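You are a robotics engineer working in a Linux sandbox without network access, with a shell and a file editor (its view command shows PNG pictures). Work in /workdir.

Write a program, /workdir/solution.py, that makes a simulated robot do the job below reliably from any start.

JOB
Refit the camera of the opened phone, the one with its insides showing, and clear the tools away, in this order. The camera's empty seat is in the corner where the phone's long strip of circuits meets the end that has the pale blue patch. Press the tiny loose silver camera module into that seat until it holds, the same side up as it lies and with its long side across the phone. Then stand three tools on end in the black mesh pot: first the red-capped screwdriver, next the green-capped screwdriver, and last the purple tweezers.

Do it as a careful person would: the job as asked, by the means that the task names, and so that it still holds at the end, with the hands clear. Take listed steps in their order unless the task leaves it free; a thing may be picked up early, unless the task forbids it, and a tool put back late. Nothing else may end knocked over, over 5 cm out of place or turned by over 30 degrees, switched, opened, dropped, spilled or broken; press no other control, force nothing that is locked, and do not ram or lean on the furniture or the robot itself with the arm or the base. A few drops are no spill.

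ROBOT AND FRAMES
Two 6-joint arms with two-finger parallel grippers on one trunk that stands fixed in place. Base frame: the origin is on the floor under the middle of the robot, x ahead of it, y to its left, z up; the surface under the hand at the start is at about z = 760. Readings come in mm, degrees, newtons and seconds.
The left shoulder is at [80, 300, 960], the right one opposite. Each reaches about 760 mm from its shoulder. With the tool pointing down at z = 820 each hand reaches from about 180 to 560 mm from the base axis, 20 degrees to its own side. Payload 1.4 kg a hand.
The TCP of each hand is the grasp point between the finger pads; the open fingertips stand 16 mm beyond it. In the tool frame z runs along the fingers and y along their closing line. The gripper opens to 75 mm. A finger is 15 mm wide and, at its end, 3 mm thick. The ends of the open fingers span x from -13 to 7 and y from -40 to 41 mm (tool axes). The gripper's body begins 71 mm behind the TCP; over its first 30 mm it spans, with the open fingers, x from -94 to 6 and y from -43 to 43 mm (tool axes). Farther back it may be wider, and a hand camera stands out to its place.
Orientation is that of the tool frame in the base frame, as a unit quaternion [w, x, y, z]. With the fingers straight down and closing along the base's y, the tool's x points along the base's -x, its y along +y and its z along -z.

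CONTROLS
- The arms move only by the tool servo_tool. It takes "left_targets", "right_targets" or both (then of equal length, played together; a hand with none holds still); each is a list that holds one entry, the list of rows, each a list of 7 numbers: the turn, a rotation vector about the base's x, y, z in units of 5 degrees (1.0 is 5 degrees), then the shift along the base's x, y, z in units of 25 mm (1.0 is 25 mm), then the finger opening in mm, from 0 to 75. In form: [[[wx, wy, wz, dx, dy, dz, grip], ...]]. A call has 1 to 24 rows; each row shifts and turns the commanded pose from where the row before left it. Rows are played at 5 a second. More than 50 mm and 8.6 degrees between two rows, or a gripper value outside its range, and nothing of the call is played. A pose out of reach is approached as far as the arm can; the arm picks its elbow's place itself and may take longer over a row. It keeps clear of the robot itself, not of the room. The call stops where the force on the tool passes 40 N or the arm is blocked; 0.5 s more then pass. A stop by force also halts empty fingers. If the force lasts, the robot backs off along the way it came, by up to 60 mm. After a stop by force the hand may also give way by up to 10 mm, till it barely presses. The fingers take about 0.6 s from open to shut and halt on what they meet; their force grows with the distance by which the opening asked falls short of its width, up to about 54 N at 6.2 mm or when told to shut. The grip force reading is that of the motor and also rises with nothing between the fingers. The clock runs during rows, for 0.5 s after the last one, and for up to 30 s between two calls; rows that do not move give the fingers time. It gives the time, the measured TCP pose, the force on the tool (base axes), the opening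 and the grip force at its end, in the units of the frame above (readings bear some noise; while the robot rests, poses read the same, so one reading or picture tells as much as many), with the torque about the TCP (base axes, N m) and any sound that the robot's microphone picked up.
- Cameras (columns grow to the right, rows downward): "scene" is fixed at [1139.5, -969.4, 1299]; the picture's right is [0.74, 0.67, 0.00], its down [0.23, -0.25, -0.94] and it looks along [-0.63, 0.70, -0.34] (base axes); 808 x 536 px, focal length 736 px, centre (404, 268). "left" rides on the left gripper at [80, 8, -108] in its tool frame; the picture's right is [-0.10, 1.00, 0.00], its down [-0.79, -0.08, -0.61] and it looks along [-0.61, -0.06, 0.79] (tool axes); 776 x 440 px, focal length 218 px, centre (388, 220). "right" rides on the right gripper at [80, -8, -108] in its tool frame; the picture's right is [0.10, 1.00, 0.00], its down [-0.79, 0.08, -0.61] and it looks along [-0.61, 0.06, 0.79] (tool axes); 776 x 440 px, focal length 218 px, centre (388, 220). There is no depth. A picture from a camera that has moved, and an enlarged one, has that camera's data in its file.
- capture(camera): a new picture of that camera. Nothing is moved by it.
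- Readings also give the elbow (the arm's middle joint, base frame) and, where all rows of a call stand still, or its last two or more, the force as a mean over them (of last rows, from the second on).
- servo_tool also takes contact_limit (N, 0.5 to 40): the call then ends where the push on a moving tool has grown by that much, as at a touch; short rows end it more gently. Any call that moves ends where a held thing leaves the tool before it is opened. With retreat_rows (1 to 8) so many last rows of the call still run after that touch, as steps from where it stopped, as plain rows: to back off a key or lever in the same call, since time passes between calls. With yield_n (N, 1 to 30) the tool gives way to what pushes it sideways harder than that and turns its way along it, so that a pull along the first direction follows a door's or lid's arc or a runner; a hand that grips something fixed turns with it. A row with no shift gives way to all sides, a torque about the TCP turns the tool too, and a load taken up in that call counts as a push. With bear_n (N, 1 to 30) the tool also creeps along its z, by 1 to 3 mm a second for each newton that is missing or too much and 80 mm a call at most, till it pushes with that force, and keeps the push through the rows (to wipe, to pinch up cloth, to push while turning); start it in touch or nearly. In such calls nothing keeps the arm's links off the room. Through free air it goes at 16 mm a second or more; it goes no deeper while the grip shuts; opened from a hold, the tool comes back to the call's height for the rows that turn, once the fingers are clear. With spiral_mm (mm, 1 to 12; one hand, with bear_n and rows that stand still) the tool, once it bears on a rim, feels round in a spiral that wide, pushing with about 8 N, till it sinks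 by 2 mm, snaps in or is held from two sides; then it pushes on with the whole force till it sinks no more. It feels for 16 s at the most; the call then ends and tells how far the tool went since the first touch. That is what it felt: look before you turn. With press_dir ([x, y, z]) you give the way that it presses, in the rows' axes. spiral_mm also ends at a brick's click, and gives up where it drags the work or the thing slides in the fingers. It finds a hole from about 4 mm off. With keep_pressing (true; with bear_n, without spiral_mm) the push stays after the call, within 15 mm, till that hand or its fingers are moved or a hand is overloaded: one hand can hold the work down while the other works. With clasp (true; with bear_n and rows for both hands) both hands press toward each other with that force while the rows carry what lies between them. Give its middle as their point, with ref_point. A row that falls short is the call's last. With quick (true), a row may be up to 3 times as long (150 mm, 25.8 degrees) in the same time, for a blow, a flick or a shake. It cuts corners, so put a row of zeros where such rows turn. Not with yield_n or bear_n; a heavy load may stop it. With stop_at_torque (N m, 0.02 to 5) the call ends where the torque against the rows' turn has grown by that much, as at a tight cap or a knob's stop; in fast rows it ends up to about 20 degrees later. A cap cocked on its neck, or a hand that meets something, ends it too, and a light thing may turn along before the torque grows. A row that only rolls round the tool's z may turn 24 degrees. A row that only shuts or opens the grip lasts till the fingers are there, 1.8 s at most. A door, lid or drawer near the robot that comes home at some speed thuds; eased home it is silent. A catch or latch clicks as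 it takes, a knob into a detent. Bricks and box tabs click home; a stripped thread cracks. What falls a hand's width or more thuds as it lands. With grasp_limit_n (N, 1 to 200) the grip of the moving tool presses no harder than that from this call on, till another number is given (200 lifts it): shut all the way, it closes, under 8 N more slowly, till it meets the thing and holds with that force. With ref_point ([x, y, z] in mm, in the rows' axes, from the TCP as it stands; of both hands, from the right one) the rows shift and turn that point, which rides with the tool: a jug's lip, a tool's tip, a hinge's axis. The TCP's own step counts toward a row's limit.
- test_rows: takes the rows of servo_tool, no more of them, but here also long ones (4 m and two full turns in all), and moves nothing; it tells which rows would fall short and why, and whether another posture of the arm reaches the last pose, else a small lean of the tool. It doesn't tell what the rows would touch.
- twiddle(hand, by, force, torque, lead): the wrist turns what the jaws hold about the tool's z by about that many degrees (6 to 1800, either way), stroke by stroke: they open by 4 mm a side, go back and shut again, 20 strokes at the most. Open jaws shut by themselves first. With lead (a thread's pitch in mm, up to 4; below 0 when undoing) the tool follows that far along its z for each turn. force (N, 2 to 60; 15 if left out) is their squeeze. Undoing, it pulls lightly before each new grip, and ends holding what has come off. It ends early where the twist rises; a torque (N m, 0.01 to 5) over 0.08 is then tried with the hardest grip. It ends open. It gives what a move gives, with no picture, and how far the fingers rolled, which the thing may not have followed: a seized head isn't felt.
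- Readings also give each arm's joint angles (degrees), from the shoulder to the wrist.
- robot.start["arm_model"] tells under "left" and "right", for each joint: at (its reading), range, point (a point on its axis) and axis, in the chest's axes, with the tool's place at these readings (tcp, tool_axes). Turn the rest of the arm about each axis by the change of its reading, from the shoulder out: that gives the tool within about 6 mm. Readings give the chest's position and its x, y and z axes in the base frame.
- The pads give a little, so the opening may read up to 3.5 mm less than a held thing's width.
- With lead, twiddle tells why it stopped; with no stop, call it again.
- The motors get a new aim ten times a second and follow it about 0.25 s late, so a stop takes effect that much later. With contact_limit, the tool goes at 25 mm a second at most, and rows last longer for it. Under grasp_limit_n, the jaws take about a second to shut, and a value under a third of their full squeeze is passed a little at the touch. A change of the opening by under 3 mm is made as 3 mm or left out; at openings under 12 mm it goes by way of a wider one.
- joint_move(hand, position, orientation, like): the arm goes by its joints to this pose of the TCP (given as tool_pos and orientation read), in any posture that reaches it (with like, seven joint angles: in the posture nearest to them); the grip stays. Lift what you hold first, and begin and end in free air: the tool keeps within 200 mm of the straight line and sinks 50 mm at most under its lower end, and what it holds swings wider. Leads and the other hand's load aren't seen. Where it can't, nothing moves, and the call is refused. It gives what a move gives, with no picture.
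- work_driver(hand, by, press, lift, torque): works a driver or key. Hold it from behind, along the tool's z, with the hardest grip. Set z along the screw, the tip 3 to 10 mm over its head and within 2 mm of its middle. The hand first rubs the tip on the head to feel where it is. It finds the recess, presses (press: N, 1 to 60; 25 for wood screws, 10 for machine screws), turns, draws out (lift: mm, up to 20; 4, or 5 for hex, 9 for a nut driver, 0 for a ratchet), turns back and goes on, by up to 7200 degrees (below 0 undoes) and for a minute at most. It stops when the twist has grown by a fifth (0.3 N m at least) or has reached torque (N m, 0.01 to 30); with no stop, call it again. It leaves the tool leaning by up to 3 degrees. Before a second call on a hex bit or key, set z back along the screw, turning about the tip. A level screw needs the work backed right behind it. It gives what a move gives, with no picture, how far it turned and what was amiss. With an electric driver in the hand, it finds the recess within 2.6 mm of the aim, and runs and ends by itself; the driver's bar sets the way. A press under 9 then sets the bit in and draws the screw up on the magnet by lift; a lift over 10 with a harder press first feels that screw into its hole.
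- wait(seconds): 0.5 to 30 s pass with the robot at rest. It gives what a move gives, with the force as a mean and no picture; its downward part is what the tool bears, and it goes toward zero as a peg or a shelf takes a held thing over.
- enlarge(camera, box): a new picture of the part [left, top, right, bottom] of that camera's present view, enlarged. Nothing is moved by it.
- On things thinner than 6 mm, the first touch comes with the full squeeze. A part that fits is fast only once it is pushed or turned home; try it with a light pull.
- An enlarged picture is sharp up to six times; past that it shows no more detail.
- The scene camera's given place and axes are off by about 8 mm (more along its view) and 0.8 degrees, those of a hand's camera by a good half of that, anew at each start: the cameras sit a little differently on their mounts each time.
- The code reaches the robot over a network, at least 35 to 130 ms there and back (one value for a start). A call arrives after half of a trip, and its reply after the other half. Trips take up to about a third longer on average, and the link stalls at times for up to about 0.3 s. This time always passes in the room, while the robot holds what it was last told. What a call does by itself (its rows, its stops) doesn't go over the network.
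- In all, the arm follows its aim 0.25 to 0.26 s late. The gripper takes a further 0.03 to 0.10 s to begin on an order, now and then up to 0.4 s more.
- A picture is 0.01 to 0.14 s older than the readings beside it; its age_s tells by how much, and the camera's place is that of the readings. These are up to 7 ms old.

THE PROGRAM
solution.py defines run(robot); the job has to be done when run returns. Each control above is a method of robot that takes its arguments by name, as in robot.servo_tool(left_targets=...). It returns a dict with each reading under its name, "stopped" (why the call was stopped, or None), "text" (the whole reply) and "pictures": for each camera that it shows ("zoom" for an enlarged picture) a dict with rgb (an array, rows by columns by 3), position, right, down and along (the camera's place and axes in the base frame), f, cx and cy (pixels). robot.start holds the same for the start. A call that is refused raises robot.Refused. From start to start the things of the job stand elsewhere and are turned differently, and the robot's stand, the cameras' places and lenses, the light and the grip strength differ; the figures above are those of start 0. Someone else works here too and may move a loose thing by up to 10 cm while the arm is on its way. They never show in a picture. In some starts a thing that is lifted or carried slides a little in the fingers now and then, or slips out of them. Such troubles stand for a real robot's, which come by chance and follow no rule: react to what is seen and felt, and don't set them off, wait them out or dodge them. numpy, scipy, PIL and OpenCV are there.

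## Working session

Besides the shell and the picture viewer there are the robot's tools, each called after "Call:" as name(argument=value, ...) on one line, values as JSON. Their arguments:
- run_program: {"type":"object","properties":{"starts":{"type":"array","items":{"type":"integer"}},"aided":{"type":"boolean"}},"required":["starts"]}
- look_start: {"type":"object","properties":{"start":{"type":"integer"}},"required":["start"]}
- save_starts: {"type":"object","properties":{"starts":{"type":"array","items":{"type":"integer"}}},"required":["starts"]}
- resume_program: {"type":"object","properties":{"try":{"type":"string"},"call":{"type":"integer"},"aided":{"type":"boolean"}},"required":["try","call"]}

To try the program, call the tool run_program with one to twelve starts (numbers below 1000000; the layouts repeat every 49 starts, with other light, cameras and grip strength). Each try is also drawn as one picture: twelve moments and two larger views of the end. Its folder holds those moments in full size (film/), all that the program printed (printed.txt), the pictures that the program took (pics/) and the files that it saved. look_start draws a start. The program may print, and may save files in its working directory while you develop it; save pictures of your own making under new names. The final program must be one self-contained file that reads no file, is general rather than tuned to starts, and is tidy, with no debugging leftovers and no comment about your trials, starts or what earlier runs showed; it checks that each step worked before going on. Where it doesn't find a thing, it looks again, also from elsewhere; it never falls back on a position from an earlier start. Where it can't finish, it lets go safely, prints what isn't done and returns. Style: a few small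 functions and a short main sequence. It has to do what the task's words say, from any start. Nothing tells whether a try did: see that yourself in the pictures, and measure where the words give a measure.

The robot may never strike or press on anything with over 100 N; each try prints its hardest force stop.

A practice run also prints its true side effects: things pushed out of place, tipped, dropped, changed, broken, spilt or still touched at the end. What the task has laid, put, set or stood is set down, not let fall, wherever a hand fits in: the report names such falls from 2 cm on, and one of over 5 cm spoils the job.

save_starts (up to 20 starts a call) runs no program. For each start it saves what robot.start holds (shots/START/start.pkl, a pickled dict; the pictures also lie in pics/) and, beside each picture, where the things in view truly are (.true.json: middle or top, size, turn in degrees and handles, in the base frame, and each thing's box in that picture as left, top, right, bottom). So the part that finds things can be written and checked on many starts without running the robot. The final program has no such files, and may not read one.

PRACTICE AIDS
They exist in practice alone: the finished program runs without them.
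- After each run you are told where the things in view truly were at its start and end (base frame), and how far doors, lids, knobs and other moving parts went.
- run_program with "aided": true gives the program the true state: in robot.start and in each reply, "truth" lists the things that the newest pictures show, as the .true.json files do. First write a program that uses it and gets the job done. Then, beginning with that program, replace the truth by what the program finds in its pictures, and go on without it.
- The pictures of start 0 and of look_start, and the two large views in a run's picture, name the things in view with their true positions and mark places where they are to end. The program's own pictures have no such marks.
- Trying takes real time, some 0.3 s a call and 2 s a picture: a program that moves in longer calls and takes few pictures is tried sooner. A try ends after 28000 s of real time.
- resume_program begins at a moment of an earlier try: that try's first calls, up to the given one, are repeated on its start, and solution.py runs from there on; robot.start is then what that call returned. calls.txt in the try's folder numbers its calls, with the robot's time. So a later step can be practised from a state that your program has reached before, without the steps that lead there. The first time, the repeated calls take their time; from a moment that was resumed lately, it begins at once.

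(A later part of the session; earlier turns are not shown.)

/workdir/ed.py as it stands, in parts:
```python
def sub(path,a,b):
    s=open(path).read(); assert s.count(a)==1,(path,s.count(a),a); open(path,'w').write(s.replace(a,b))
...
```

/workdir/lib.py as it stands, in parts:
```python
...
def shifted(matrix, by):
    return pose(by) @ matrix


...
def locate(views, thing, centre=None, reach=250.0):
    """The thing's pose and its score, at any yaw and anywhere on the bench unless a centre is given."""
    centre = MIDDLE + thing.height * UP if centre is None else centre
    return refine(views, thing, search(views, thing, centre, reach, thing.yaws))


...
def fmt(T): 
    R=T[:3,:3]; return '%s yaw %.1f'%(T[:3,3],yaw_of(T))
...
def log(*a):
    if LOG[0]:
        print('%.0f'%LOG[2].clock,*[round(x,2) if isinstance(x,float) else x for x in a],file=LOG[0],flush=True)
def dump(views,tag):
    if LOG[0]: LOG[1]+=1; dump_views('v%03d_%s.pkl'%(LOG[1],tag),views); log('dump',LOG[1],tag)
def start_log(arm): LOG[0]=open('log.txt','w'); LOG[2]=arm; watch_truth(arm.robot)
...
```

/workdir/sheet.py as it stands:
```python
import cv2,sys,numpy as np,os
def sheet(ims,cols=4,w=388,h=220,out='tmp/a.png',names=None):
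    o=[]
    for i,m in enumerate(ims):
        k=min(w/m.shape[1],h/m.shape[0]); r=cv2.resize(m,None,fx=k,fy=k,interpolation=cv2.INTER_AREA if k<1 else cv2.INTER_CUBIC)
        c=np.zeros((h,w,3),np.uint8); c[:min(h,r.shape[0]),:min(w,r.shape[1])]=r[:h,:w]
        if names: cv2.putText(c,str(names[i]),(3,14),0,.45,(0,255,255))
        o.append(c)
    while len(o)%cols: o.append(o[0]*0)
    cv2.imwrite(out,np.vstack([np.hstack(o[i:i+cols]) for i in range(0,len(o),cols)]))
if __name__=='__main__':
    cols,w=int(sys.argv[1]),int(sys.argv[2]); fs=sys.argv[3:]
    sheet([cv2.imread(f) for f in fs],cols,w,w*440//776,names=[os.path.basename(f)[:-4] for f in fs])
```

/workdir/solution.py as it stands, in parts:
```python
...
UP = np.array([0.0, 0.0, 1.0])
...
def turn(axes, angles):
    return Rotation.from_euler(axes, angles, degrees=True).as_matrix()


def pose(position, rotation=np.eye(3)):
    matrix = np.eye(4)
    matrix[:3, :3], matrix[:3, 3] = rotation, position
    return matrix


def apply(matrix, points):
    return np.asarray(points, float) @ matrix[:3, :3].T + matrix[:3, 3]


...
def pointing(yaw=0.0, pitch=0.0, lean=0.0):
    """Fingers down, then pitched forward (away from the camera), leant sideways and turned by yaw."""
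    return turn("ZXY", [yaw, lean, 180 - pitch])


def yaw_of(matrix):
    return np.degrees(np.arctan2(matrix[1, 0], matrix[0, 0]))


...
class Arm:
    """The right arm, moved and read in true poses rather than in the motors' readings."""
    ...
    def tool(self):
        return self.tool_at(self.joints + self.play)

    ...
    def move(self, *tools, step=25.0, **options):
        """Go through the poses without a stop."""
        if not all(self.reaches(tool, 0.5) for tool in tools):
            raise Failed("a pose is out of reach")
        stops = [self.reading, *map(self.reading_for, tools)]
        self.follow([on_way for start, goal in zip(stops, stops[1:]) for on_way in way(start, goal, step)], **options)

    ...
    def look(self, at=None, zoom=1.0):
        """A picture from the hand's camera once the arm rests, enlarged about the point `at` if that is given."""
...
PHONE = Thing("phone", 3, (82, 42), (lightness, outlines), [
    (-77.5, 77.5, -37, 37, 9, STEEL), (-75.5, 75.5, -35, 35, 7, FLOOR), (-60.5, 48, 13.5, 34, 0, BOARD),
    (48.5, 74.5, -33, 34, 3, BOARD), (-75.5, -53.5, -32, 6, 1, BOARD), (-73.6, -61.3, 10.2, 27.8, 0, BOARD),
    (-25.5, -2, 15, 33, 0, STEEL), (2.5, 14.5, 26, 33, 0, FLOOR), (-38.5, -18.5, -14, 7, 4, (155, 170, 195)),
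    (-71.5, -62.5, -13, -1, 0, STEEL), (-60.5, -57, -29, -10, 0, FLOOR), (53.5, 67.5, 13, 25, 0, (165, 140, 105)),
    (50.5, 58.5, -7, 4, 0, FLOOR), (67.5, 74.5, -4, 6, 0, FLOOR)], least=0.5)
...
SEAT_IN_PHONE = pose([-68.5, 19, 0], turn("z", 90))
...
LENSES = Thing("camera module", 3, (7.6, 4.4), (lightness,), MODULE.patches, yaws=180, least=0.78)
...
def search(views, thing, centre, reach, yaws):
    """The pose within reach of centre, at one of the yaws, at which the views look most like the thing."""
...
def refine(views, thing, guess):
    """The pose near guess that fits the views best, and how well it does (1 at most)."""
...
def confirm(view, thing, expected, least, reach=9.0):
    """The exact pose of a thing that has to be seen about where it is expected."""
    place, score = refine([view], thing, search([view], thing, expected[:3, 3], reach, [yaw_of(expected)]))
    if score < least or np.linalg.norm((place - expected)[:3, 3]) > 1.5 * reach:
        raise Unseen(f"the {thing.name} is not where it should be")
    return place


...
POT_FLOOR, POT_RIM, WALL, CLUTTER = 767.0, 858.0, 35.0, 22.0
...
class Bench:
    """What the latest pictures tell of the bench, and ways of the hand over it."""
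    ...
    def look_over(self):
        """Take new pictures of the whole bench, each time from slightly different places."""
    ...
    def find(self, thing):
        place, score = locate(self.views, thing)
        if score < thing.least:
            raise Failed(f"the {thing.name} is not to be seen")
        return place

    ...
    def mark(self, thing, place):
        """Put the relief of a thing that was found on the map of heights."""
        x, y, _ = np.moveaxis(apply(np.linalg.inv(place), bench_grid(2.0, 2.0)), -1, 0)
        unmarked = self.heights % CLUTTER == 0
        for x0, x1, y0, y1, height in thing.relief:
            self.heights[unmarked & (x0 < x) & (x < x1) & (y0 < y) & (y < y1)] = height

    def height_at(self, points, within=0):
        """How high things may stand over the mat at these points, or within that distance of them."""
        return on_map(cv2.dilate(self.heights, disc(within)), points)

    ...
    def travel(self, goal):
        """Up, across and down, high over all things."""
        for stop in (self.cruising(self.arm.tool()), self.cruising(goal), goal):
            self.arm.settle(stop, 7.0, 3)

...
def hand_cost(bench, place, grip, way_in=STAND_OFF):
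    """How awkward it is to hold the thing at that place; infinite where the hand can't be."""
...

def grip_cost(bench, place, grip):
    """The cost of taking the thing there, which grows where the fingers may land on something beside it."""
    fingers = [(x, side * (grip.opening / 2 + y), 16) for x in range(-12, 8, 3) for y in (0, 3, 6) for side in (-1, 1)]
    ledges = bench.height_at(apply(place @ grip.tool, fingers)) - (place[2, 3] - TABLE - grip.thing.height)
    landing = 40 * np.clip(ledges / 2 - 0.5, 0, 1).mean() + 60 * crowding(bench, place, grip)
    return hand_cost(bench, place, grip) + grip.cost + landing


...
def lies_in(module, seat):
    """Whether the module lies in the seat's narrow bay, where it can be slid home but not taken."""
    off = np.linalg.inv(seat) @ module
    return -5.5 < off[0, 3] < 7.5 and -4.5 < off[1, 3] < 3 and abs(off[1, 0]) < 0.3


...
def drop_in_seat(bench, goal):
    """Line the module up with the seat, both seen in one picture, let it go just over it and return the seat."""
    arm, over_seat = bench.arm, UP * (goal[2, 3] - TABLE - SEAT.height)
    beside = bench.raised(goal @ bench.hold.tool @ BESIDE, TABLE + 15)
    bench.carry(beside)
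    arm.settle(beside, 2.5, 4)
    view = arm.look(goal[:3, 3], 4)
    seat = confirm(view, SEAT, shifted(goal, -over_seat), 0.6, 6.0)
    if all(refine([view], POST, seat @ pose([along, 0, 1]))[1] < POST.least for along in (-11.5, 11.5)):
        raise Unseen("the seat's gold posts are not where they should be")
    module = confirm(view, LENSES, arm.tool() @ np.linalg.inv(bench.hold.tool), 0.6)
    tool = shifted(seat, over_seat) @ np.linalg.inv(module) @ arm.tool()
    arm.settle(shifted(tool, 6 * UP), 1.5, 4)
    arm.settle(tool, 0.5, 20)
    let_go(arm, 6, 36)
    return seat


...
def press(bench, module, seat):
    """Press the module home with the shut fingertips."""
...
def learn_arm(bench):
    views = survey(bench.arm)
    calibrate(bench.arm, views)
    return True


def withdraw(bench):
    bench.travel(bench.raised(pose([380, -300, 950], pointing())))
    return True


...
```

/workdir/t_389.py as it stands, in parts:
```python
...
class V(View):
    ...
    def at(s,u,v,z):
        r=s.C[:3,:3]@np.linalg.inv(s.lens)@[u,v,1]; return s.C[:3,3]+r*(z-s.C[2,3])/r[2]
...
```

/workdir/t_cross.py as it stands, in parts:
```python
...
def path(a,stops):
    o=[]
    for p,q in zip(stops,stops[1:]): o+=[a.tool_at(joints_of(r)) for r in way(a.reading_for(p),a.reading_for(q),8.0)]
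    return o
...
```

```bash
cd /workdir && cat src/a_geometry.py && cat src/c_calibrate.py && cat t_plan.py && cat t_389.py && cat build.sh final.sh
```

```text
"""Refit the phone's camera module, then stand three tools in the mesh pot (right arm only).

The arm first calibrates itself from pictures of its hand camera. Each step then starts from new pictures of the bench,
finds its things by drawn templates, plans a grip that clears the pot and the wall, and is repeated until it is seen
(or, for the module, heard) to be done. Poses are 4 x 4 matrices in the base frame (mm); angles are in degrees.
"""
from collections import namedtuple
from contextlib import suppress
from functools import cache, lru_cache, partial
from itertools import product

import cv2
import numpy as np
from scipy.ndimage import maximum_filter
from scipy.optimize import least_squares, minimize
from scipy.spatial import ConvexHull
from scipy.spatial.transform import Rotation

TABLE = 760.0
MIDDLE = np.array([480.0, -250.0, TABLE])
UP = np.array([0.0, 0.0, 1.0])

# The arm: base of the first joint, link lengths, wrist centre to TCP, joint ranges.
ARM_BASE = np.array([60.0, -300.0, 960.0])
SHOULDER, UPPER_ARM, FOREARM, WRIST, ELBOW_ZERO = 20.0, 264.0, 252.3, 74.0, 13.75
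WRIST_TO_TCP = np.array([44.0, 0.0, 166.4])
JOINT_RANGE = np.array([[-148, -88, 20, -88, 2, -118], [173, 118, 175, 88, 178, 118]])


class Failed(Exception):
    """A step did not work."""


class Unseen(Failed):
    """A picture does not show what it should."""


class Stopped(Failed):
    """The robot ended a move early."""


# ---------------------------------------------------------------- geometry

def turn(axes, angles):
    return Rotation.from_euler(axes, angles, degrees=True).as_matrix()


def pose(position, rotation=np.eye(3)):
    matrix = np.eye(4)
    matrix[:3, :3], matrix[:3, 3] = rotation, position
    return matrix


def apply(matrix, points):
    return np.asarray(points, float) @ matrix[:3, :3].T + matrix[:3, 3]


def shifted(matrix, by):
    return pose(by) @ matrix


def pointing(yaw=0.0, pitch=0.0, lean=0.0):
    """Fingers down, then pitched forward (away from the camera), leant sideways and turned by yaw."""
    return turn("ZXY", [yaw, lean, 180 - pitch])


def yaw_of(matrix):
    return np.degrees(np.arctan2(matrix[1, 0], matrix[0, 0]))


def bearing_of(place):
    """The direction in which the arm reaches out to the place."""
    return np.degrees(np.arctan2(place[1, 3] - ARM_BASE[1], place[0, 3] - ARM_BASE[0]))


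def joints_of(tool):
    """Joint angles for a pose of the TCP; where the arm is too short, the elbow's is out of range."""
    x, _, z = tool[:3, :3].T
    wrist = apply(tool, -WRIST_TO_TCP) - ARM_BASE
    swing = np.arctan2(wrist[1], wrist[0])
    out, side = np.array([np.cos(swing), np.sin(swing), 0]), np.array([-np.sin(swing), np.cos(swing), 0])
    pitch = np.arctan2(z @ out, -z[2])
    reach = wrist @ out - SHOULDER - WRIST * np.sin(pitch)
    height = wrist[2] + WRIST * np.cos(pitch)
    cos_bend = (reach ** 2 + height ** 2 - UPPER_ARM ** 2 - FOREARM ** 2) / (2 * UPPER_ARM * FOREARM)
    bend = np.arccos(np.clip(cos_bend, -1, 1))
    lift = np.arctan2(reach, height) - np.arctan2(FOREARM * np.sin(bend), UPPER_ARM + FOREARM * np.cos(bend))
    elbow = bend + np.radians(ELBOW_ZERO)
    back = -out * np.cos(pitch) - UP * np.sin(pitch)
    roll = np.arctan2(np.cross(back, x) @ z, back @ x)
    return np.degrees([swing, lift, elbow, np.pi - lift - elbow - pitch, np.arccos(np.clip(z @ side, -1, 1)), roll])


def pose_of(joints):
    swing, lift, elbow, flex, side, roll = joints
    pitch = 180 - lift - elbow - flex
    wrist = (turn("y", lift) @ UP * UPPER_ARM + turn("y", lift + elbow - ELBOW_ZERO) @ UP * FOREARM
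             - turn("y", -pitch) @ UP * WRIST + [SHOULDER, 0, 0])
    rotation = turn("ZY", [swing, 180 - pitch]) @ turn("XZ", [side - 90, roll])
    return pose(ARM_BASE + turn("z", swing) @ wrist + rotation @ WRIST_TO_TCP, rotation)


def reachable(tool, margin=2.0):
    joints = joints_of(tool)
    return bool(np.all(joints > JOINT_RANGE[0] + margin) and np.all(joints < JOINT_RANGE[1] - margin))


def spin_between(start, goal):
    """The turn about the vertical from one pose of the hand to another, the way round that the wrist allows."""
    spin, by_joints = yaw_of(goal @ np.linalg.inv(start)), (joints_of(goal) - joints_of(start)) @ [1, 0, 0, 0, 0, -1]
    return spin + 360 * round((by_joints - spin) / 360)


def way(start, goal, step=25.0):
    """Poses up to the goal: the TCP on a straight line, the wrist turning by the way its joints allow."""
    first, last, shift = joints_of(start), joints_of(goal), goal[:3, 3] - start[:3, 3]
    count = int(max(np.linalg.norm(shift) / step, np.abs(last - first).sum() / 7)) + 1
    shares = np.arange(1, count + 1) / count
    by_joints = [pose_of(first + share * (last - first)) for share in shares]
    straight = [pose(start[:3, 3] + share * shift, on_way[:3, :3]) for share, on_way in zip(shares, by_joints)]
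    return straight if all(reachable(on_way, 0.5) for on_way in straight) else by_joints


# ---------------------------------------------------------------- calibration

# x, y, z, yaw, pitch, lean: views of the whole bench from well above the pot, with every joint turned both ways.
SURVEY = [(340, -330, 900, 0, -10, -15), (330, -170, 900, 0, 0, 15), (390, -120, 900, 80, 0, 0),
          (470, -150, 930, 20, 15, -20), (570, -150, 950, 15, 30, 0), (540, -230, 930, -60, 10, 20),
          (420, -230, 900, -80, 0, 0), (420, -260, 900, 0, 35, 0), (570, -330, 950, -10, 25, 15),
          (480, -390, 910, -60, 10, 0), (490, -300, 900, 70, 10, -10), (450, -250, 890, 0, 0, 0)]


def features(view):
    """SIFT features of the view seen from above: places on the bench, descriptors and rays in the camera."""
    grid = bench_grid(4.0)
    image = view.sample(grid, margin=12).mean(2)
    usable = cv2.erode(np.isfinite(image).astype(np.uint8), np.ones((9, 9)))
    sift = cv2.SIFT_create(1200, contrastThreshold=0.02, enable_precise_upscale=True)
    keys, descriptors = sift.detectAndCompute(np.nan_to_num(image).astype(np.uint8), usable)
    places = grid[0, 0] + np.array([(key.pt[1], key.pt[0], 0) for key in keys]).reshape(-1, 3)
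    return places[:, :2], descriptors, apply(np.linalg.inv(view.camera()), places)


def matched_rays(views):
    """Pairs of views that show the same spot, and the two rays to it."""
    found, pairs, rays = [features(view) for view in views], [], []
    for i, j in zip(*np.triu_indices(len(views), 1)):
        if min(len(found[i][0]), len(found[j][0])) < 15:
            continue
        nearest = cv2.BFMatcher().knnMatch(found[i][1], found[j][1], k=2)
        good = np.array([(a.queryIdx, a.trainIdx) for a, b in nearest if a.distance < 0.75 * b.distance])
        if len(good) < 12:
            continue
        good = good[cv2.findHomography(found[i][0][good[:, 0]], found[j][0][good[:, 1]], cv2.RANSAC, 2.5)[1][:, 0] > 0]
        if len(good) >= 12:
            pairs += [(i, j)] * len(good)
            rays += [(found[i][2][a], found[j][2][b]) for a, b in good]
    if len(pairs) < 200:
        raise Failed("the camera shows too little of the bench")
    return np.array(pairs), np.array(rays) / np.linalg.norm(rays, axis=2, keepdims=True)


def cross_rays(views, pairs, rays):
    """Where the paired rays come closest, and by how many pixels they miss each other."""
    cameras = np.array([view.camera() for view in views])[pairs]
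    a, b = np.einsum("nkij,nkj->kni", cameras[..., :3, :3], rays)
    base, normal = cameras[:, 1, :3, 3] - cameras[:, 0, :3, 3], np.cross(a, b)
    along = (np.cross(base, b) * normal).sum(1) / (normal ** 2).sum(1)
    miss = (normal * base).sum(1) / np.linalg.norm(np.c_[np.cross(a, base), np.cross(b, base)], axis=1)
    return cameras[:, 0, :3, 3] + a * along[:, None], miss * views[0].lens[0, 0]


def levelling(spots):
    """The small tilt and lift of the arm's stand that put the spots, mostly on flat things, onto the bench."""
    def stand(x):
        return pose(ARM_BASE + x[2] * UP, turn("xy", x[:2])) @ pose(-ARM_BASE)

    def heights(x):
        return apply(stand(x), spots[np.abs(spots[:, 2] - TABLE) < 40])[:, 2] - TABLE - 2.7

    x = np.zeros(3)
    for loss in ("soft_l1", "cauchy"):
        x = least_squares(heights, x, loss=loss, f_scale=2.0).x
    if np.hypot(*x[:2]) > 5 or (np.abs(heights(x)) < 3).sum() < 100:
        raise Failed("the pictures show no level bench")
    return stand(x)


def calibrate(arm, views):
    """Find the errors of the joints and the camera's mount that make all views agree."""
    pairs, rays = matched_rays(views)

    def residuals(errors):
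        arm.errors = errors
        return np.r_[cross_rays(views, pairs, rays)[1], errors / ERROR_SPREAD]

    for tolerance in (4.0, 0.3):
        arm.errors = least_squares(residuals, arm.errors.copy(), loss="cauchy", f_scale=tolerance).x
    spots, miss = cross_rays(views, pairs, rays)
    arm.stand = levelling(spots[np.abs(miss) < 0.5]) @ arm.stand


def survey(arm):
    arm.set_grip(0)
    views = []
    for x, y, z, *angles in SURVEY:
        arm.move(pose([x, y, z], pointing(*angles)))
        views.append(arm.look())
    return views


from lib import *
import lib
from tools_truth import truth
arm,V,D=load_views('tmp/cal0.pkl'); arm.errors=arm.errors*0; arm.stand=np.eye(4); arm.grip=0; arm.opening=5
G=bench_grid(2.0,2.0)
def boxmask(c,yaw,hx,hy):
    l=apply(np.linalg.inv(pose([*c[:2],762],turn('z',yaw))),G); return (np.abs(l[...,0])<hx)&(np.abs(l[...,1])<hy)
def scene(s):
    T=truth(s); m=T['camera module']['centre']; dx,dy=m[0]-440,m[1]+170
    P={PHONE:pose([*T['opened phone']['centre'][:2],763],turn('z',T['opened phone']['yaw'])),MODULE:pose([*m[:2],763],turn('z',8)),
       RED:pose([382+dx,-267+dy,767],turn('z',-173)),GREEN:pose([386+dx,-310+dy,767],turn('z',-173)),
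       TWEEZERS:pose([*T['purple tweezers']['centre'][:2],765],turn('z',T['purple tweezers']['yaw'])),POT:pose([*T['pen pot']['centre'][:2],766])}
    fixed=(G[...,0]<243+dx)|(G[...,0]>700+dx)|boxmask([461+dx,-494+dy],-3,120,82)|boxmask([530+dx,-368+dy],0,55,55)|boxmask([443+dx,-325+dy],26,58,8)|boxmask([363+dx,-310+dy],42,45,10)|boxmask([410+dx,30+dy],0,80,80)
    return P,fixed
def clutter(P,fixed,gone=()):
    c=fixed.copy()
    for t,p in P.items():
        if t not in gone: c|=boxmask(p[:3,3],yaw_of(p),*{PHONE:(80,40),MODULE:(10,7),POT:(42,42)}.get(t,(65,9)))
    return np.uint8(c)
class FakeArm(Arm):
    def __init__(s): s.errors=arm.errors; s.stand=np.eye(4); s.grip=0; s.opening=12; s.T=None; s.path=[]
    def tool(s): return s.T
    def settle(s,t,*a,**k):
        if not s.reaches(t,0.5): raise Failed('UNREACH')
        s.T=t; s.path.append(t)
    def move(s,*t,**k): s.T=t[-1]; s.path+=t
def test(s,P,fixed,things,draw=None):
    a=FakeArm(); b=Bench(a); b.pot=P[POT]; o=[]; gone=[]; im=None
    for th,lean in things:
        place=P[th]; r=''; t0=time.time()
        seat=P[PHONE]@SEAT_IN_PHONE
        goals=[(0,seat@pose(9*UP,turn('z',sp))) for sp in (0,180)] if th is MODULE else places_in_pot(b,lean)
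        try:
            for k in range(3):
                b.heights=np.float32(CLUTTER*clutter({**P,th:place},fixed,gone))
                b.bulky=cv2.dilate(cv2.erode(clutter({**P,th:place},fixed,gone),disc(20)),disc(24))
                if th is MODULE:
                    b.mark(PHONE,P[PHONE])
                    if (b.height_at(level_grid(place[:3,3],4,2.0))%CLUTTER).any(): r+='NOTFLAT'
                b.mark(th,place)
                if im is None: im=cv2.resize(np.uint8(np.sqrt(b.heights)*40),None,fx=2,fy=2,interpolation=0)
                g,goal,direct=plan(b,th,place,goals,True); b.hold=g
                r+='%s(a%d w%d p%d c%d)'%('D' if direct else 'R',g.along,g.width,g.pitch,grip_cost(b,place,g))
                if not direct or th is MODULE:
                    t1=time.time(); a.T=place@g.tool; a.path=[]; t=goal@g.tool
                    b.carry(b.raised(t@pose([-12,0,-4]),TABLE+15) if direct else t)
                    pts=np.array([(p@np.linalg.inv(g.tool))[:3,3] for p in a.path]); r+='L%d/%d/%d/%d'%(pts[0,2]-th.height-760,pts[:,2].mean()-th.height-760,pts[:,2].max()-th.height-760,pts[-1,2]-th.height-760)+'s%.0f'%spin_between(place@g.tool,t)
                    if th is MODULE: cv2.polylines(im,[np.int32(pts[:,1::-1]-G[0,0,1::-1])],False,255,2)
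                if direct:
                    if th is not MODULE:
                        a.T=place@g.tool; b.travel(b.raised(goal@g.tool)); dd=np.linalg.norm((b.cruising(place@g.tool)-place@g.tool)[:2,3]); r+=' UP%d'%dd if dd>40 else ''; u=b.raised(goal@g.tool); d=np.linalg.norm((u-goal@g.tool)[:2,3]); b.level=912
                        if d>1 or not a.reaches(u): r+=' DRAWN%d'%d
                    break
                place=goal
        except Failed as e: r+='FAIL '+str(e)
        o.append(r+(' %ds'%(time.time()-t0) if time.time()-t0>15 else '')); gone.append(th)
    cv2.imwrite('tmp/route%02d.png'%s,im[30:500,170:560][::-1,::-1])
    print(s,' | '.join(o),flush=True)
if __name__=='__main__':
    for s in eval(sys.argv[1]):
        P,fixed=scene(s); test(s,P,fixed,[(MODULE,0),(RED,40),(GREEN,-40),(TWEEZERS,0)])
from lib import *
import json
from PIL import Image
class V(View):
    def __init__(s,f):
        J=json.load(open(f+'.json')); s.rgb=np.array(Image.open(f+'.png').convert('RGB'))
        s.lens=np.array([[J['f'],0,J['cx']-.5],[0,J['f'],J['cy']-.5],[0,0,1]]); s.C=pose(J['position'],np.transpose([J[a] for a in ('right','down','along')])); s.opening=16
    def camera(s): return s.C
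    def parts_in_view(s): return [apply(s.C@np.linalg.inv(CAMERA_MOUNT),np.maximum(p,-140)) for p in hand_parts(16)[:-1]]
    def at(s,u,v,z):
        r=s.C[:3,:3]@np.linalg.inv(s.lens)@[u,v,1]; return s.C[:3,3]+r*(z-s.C[2,3])/r[2]
if __name__=='__main__':
    v=V('runs/067_start389/pics/104_zoom')
    seat=pose(v.at(389,210,761),turn('z',7)); mod=pose(v.at(391,318,782),turn('z',7)); print(fmt(seat),fmt(mod))
    for th,e in ((SEAT,seat),(LENSES,mod)):
        print(th.name,'at truth',refine([v],th,e)[1])
        for d in (-6,-3,0,3,6):
            p,s=refine([v],th,search([v],th,e[:3,3]+[0,d,0],6 if th is SEAT else 9,[7])); print('  ',d,fmt(np.linalg.inv(e)@p),round(s,2))
    ims=[np.uint8(np.nan_to_num(v.sample(apply(e,level_grid([0,0,0],(18,18),0.1))),nan=255)) for e in (seat,mod)]
    cv2.imwrite('tmp/a.png',np.hstack(ims)[...,::-1])
#!/bin/bash
# dev build: library parts + dev helpers + stdin
cd /workdir; cat src/[a-y]_*.py src/dev.py > lib.py; cat lib.py - > solution.py
#!/bin/bash
# final build: the parts without their #D lines
cd /workdir; cat src/[a-y]_*.py | grep -v '#D$' > solution.py
```

```bash
cd /workdir && cat tmp/res357.txt && cat src/dev.py && cat ed.py && cat runs/067_start389/printed.txt && sed -n 95,135p runs/067_start389/calls.txt | cut -c1-200 && ls runs/067_start389/pics | grep png | sed -n 15,45p | tr '\n' ' '
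```

```text
_fm=find_module
_n=[0]
def find_module(bench,phone):
    _n[0]+=1
    if _n[0]==1:
        for k in (0,1):
            bench.travel(bench.raised(pose(phone[:3,3],pointing(bearing_of(phone)+k*50))))
            dump([bench.arm.look(phone[:3,3],2)],'phone')
        return BACK, phone@pose([-51,-21.5,2],turn('z',90)), False
    return _fm(bench,phone)
def run(robot):
    robot.start['pictures']=robot.capture(camera='right')['pictures']
    bench=Bench(Arm(robot)); start_log(bench.arm)
    bench.arm.move(shifted(bench.arm.tool(),100*UP))
    learn_arm(bench)
    for _ in range(3):
        try:
            if bench.arm.holding(): put_down(bench)
            if refit_camera(bench): print('done'); break
        except Failed as e: print(e); log('TROUBLE',e)
    withdraw(bench)
# ---- dev helpers
import pickle,sys,time
np.set_printoptions(precision=2,suppress=True,linewidth=200)
def dump_views(name,views,**k):
    pickle.dump(dict(views=[dict(rgb=v.rgb,joints=v.joints,opening=v.opening,lens=v.lens) for v in views],errors=views[0].arm.errors,stand=views[0].arm.stand,**k),open(name,'wb'))
def load_views(name):
    D=pickle.load(open(name,'rb')); arm=Arm.__new__(Arm); arm.errors=D['errors']; arm.stand=D.get('stand',np.eye(4)); V=[]
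    for d in D['views']:
        v=View.__new__(View); v.__dict__.update(d); v.arm=arm; V.append(v)
    return arm,V,D
def resumed(robot,name):
    robot.start['pictures']=robot.capture(camera='right')['pictures']
    a0,V,D=load_views(name); arm=Arm(robot); arm.errors,arm.stand=a0.errors,a0.stand; arm.grip=float(round(arm.opening)); arm.look()
    for v in V: v.arm=arm
    return arm,V
def fmt(T): 
    R=T[:3,:3]; return '%s yaw %.1f'%(T[:3,3],yaw_of(T))
KNOWN=('clock','left_','right_tool_pos','right_orientation','right_wrist_force','right_mean force','right_torque','right_gripper','right_joint angles','right_elbow','right joints allow','chest ','truth')
def odd(reply): return [l[:200] for l in reply['text'].split('\n') if not l.startswith(KNOWN)]
LOG=[None,0,None]
def log(*a):
    if LOG[0]:
        print('%.0f'%LOG[2].clock,*[round(x,2) if isinstance(x,float) else x for x in a],file=LOG[0],flush=True)
def dump(views,tag):
    if LOG[0]: LOG[1]+=1; dump_views('v%03d_%s.pkl'%(LOG[1],tag),views); log('dump',LOG[1],tag)
def start_log(arm): LOG[0]=open('log.txt','w'); LOG[2]=arm; watch_truth(arm.robot)
_enl=[None]
def watch_truth(robot):
    enlarge=robot.enlarge
    def spy(**k):
        r=enlarge(**k)
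        try:
            T=r.get('truth') or []
            if isinstance(T,dict): T=T.get('things',[])
            for t in T:
                if t['name'] in ('camera module','opened phone'): log('   TRUE',t['name'],t['centre'],t.get('yaw'),t.get('tilt'),t.get('foot_top_z'))
        except Exception as e: log('   truth?',repr(e))
        return r
    try: robot.enlarge=spy
    except Exception as e: log('no spy',repr(e))
def sub(path,a,b):
    s=open(path).read(); assert s.count(a)==1,(path,s.count(a),a); open(path,'w').write(s.replace(a,b))
def between(path,a,b,new):
    s=open(path).read(); i=s.index(a); j=s.index(b,i) if b else len(s); open(path,'w').write(s[:i]+new+s[j:])
A,B,C,D,E,F='src/a_geometry.py','src/b_arm.py','src/c_calibrate.py','src/d_find.py','src/e_bench.py','src/f_job.py'
Trying again: the camera module is not where it should be
Trying again: the camera module is not to be seen
Trying again: the camera module is not to be seen
Trying again: the fingers missed the camera module
The job is done.
95 136.9 s servo_tool
96 137.7 s servo_tool
97 138.7 s servo_tool
98 140.2 s servo_tool
99 141.6 s servo_tool
100 142.7 s wait
101 142.7 s enlarge
102 145.1 s servo_tool
103 146.9 s servo_tool
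104 151.4 s servo_tool
105 153.2 s servo_tool
106 154.0 s servo_tool
107 155.2 s wait
108 155.2 s enlarge
109 157.2 s servo_tool
110 161.9 s servo_tool
111 162.9 s wait
112 163.0 s capture
113 163.2 s capture
114 166.4 s servo_tool
115 167.5 s wait
116 167.7 s capture
117 170.5 s servo_tool
118 171.6 s wait
119 171.9 s capture
120 173.7 s servo_tool
121 174.8 s wait
122 175.9 s wait
123 176.0 s capture
124 178.8 s servo_tool
125 179.9 s wait
126 180.0 s capture
127 187.3 s servo_tool
128 188.4 s wait
129 188.5 s enlarge
130 193.8 s servo_tool
131 194.9 s wait
132 195.0 s enlarge
133 199.3 s servo_tool
134 200.4 s wait
135 200.5 s enlarge
052_right.png 057_right.png 058_scene.png 062_right.png 066_right.png 069_right.png 073_right.png 077_scene.png 084_zoom.png 093_scene.png 104_zoom.png 120_zoom.png 128_zoom.png 133_right.png 134_scene.png 137_right.png 140_right.png 145_right.png 148_right.png 152_zoom.png 155_zoom.png 159_zoom.png 162_zoom.png 166_right.png 167_scene.png 170_right.png 173_right.png 177_right.png 180_right.png 185_zoom.png 189_zoom.png 
```

```bash
cd /workdir && cp solution.py tmp/keep.py && ./build.sh </dev/null && cp tmp/keep.py solution.py && cat > t_389b.py <<'E'
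from t_389 import *
v=V('runs/067_start389/pics/104_zoom')
mod=pose(v.at(391,318,782),turn('z',7))
for reach in (9,4,3,2):
    o=[]
    for dx,dy in ((0,0),(2,0),(-2,0),(0,2),(0,-2),(2,2),(-2,-2)):
        p,s=refine([v],LENSES,search([v],LENSES,mod[:3,3]+[dx,dy,0],reach,[7])); d=(np.linalg.inv(mod)@p)[:2,3]; o.append('%.1f,%.1f:%.2f'%(*d,s))
    print(reach,o)
E
python t_389b.py
```

```text
9 ['2.5,7.2:0.65', '2.5,7.2:0.65', '2.4,7.2:0.65', '2.5,7.2:0.65', '2.5,7.2:0.65', '2.7,7.2:0.65', '2.5,7.2:0.65']
4 ['2.4,7.2:0.65', '2.4,7.2:0.65', '2.4,7.2:0.65', '2.5,7.2:0.65', '0.0,-0.2:0.75', '2.7,7.2:0.65', '0.0,-0.2:0.75']
3 ['-0.0,-0.2:0.75', '-0.0,-0.2:0.75', '0.0,-0.2:0.75', '2.5,7.2:0.65', '0.0,-0.2:0.75', '2.7,7.2:0.65', '0.0,-0.2:0.75']
2 ['-0.0,-0.2:0.75', '-0.0,-0.2:0.75', '0.0,-0.2:0.75', '2.4,7.2:0.65', '0.0,-0.2:0.75', '2.5,7.2:0.65', '0.0,-0.2:0.75']
```

```bash
cd /workdir && cat > t_389b.py <<'E'
from t_389 import *
v=V('runs/067_start389/pics/104_zoom')
mod=pose(v.at(391,318,782),turn('z',7))
o=[]
for dx,dy in ((0,0),(2,0),(-2,0),(0,2),(0,-2),(2,2),(-2,-2),(1,1),(0,3),(3,0)):
    t=time.time(); p,s=refine([v],LENSES,shifted(mod,[dx,dy,0])); d=(np.linalg.inv(mod)@p)[:2,3]; o.append('%.1f,%.1f:%.2f (%.2fs)'%(*d,s,time.time()-t))
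print(o)
for f in ('120_zoom','128_zoom'):
    v=V('runs/067_start389/pics/'+f); c=v.at(388,220,764)
    p,s=locate([v],LENSES,c,12); print(f,fmt(p),s,c)
E
python t_389b.py; python sheet.py 2 700 runs/067_start389/pics/104_zoom.png runs/067_start389/pics/120_zoom.png runs/067_start389/pics/128_zoom.png runs/067_start389/pics/152_zoom.png
```

```text
['0.0,-0.2:0.75 (0.14s)', '0.0,-0.2:0.75 (0.23s)', '0.0,-0.2:0.75 (0.18s)', '0.2,2.0:0.00 (0.06s)', '-0.0,-0.2:0.75 (0.15s)', '2.2,1.7:0.00 (0.07s)', '-0.0,-0.2:0.75 (0.27s)', '0.0,-0.2:0.75 (0.20s)', '0.4,3.0:0.00 (0.07s)', '3.5,-0.6:0.14 (0.12s)']
120_zoom [ 271.53 -229.27  764.  ] yaw 4.7 0.8302864051240274 [ 269.12 -225.42  764.  ]
128_zoom [ 273.89 -231.21  764.  ] yaw 4.6 0.56396687894737 [ 272.14 -231.18  764.  ]
```

View /workdir/tmp/a.png

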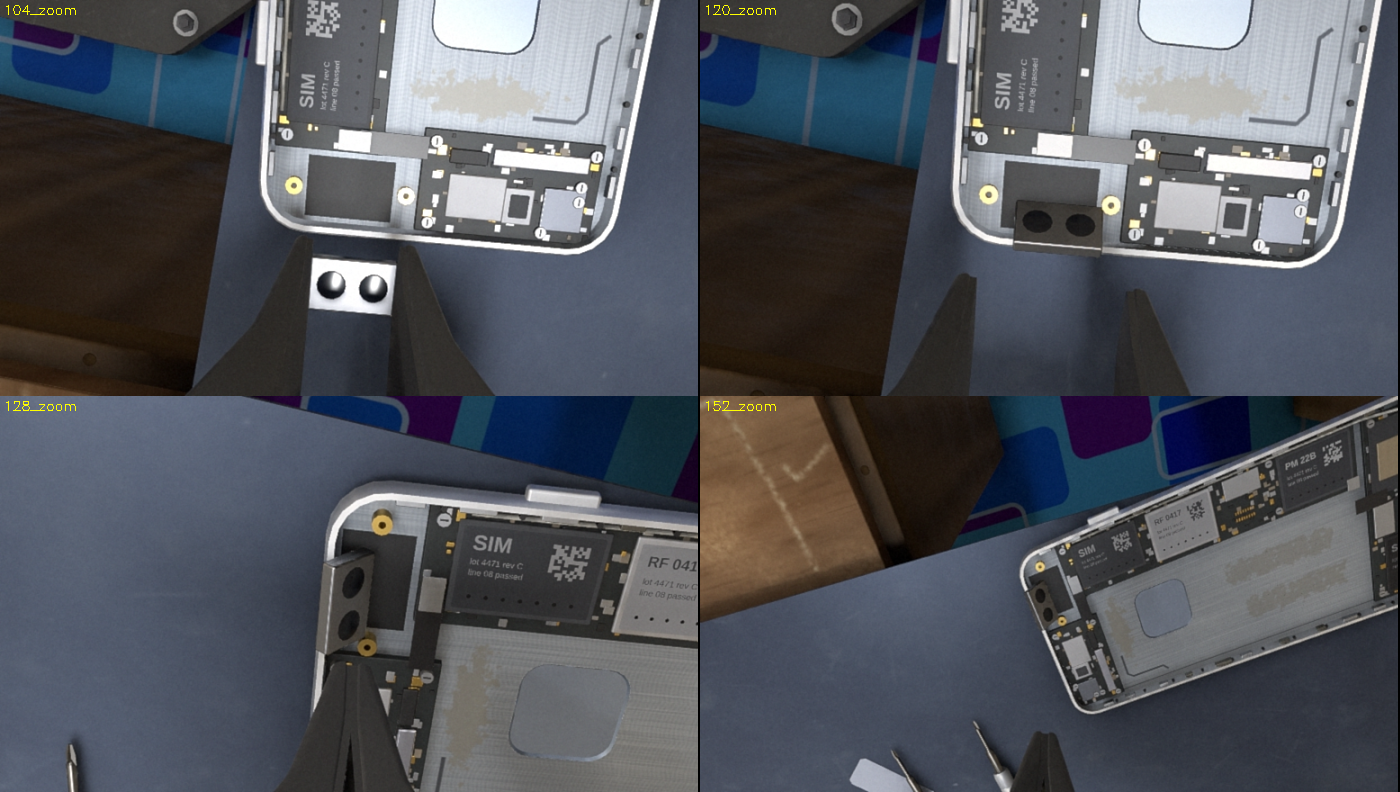

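```bash
cd /workdir && cat > tmp/e16.py <<'E'
import sys; sys.path.insert(0,'.')
from ed import *
sub(D,'''    place, score = refine([view], thing, search([view], thing, expected[:3, 3], reach, [yaw_of(expected)]))
''','''    guesses = pose(expected[:3, 3], turn("z", yaw_of(expected))), search([view], thing, expected[:3, 3], reach,
                                                                         [yaw_of(expected)])
    place, score = max((refine([view], thing, guess) for guess in guesses), key=lambda found: found[1])
''')
sub(D,'''    guesses = pose(expected[:3, 3], turn("z", yaw_of(expected))), search([view], thing, expected[:3, 3], reach,
                                                                         [yaw_of(expected)])
''','''    centre, yaw = expected[:3, 3], yaw_of(expected)
    guesses = pose(centre, turn("z", yaw)), search([view], thing, centre, reach, [yaw])
''')
sub(D,"np.linalg.norm((place - expected)[:3, 3]) > 1.5 * reach","np.linalg.norm(place[:3, 3] - centre) > 1.5 * reach")
sub(F,"np.linalg.inv(bench.hold.tool), 0.6)","np.linalg.inv(bench.hold.tool), 0.6, 3.0)")
sub(E,'''def grip_cost(bench, place, grip):
''','''def straddles(bench, place, grip):
    """Whether one finger would come down in the phone and one outside it, so that they would clamp its wall."""
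    tips = [(0, side * (grip.opening / 2 + 1.5), 16) for side in (-1, 1)]
    return np.not_equal(*bench.height_at(apply(place @ grip.tool, tips)) % CLUTTER > 1)


def grip_cost(bench, place, grip):
''')
sub(E,"return hand_cost(bench, place, grip) + grip.cost + landing","return hand_cost(bench, place, grip) + grip.cost + landing + 100 * straddles(bench, place, grip)")
E
python tmp/e16.py
cat > tmp/res389.txt <<'E'
def run(robot):
    robot.start['pictures']=robot.capture(camera='right')['pictures']
    bench=Bench(Arm(robot)); start_log(bench.arm); arm=bench.arm
    bench.arm.move(shifted(bench.arm.tool(),130*UP))
    learn_arm(bench)
    bench.look_over(); phone=bench.find(PHONE); bench.mark(PHONE,phone); seat=phone@SEAT_IN_PHONE
    bench.travel(pose(seat[:3,3]+40*UP,pointing(yaw_of(phone))))
    module=confirm(arm.look(seat[:3,3],5),LENSES,shifted(seat,3*UP),0.5); lies_in(module,seat)
    global sight
    s0=sight
    def sight(arm,thing,place,hand):
        try: return s0(arm,thing,place,hand)
        except Unseen: log('blind'); return place
    try: press(bench,module,seat); print('pressed')
    except Failed as e: print(e)
    dump([arm.look(seat[:3,3],5)],'after')
    withdraw(bench)
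E
./build.sh < tmp/res389.txt
```

```text
(no output)
```

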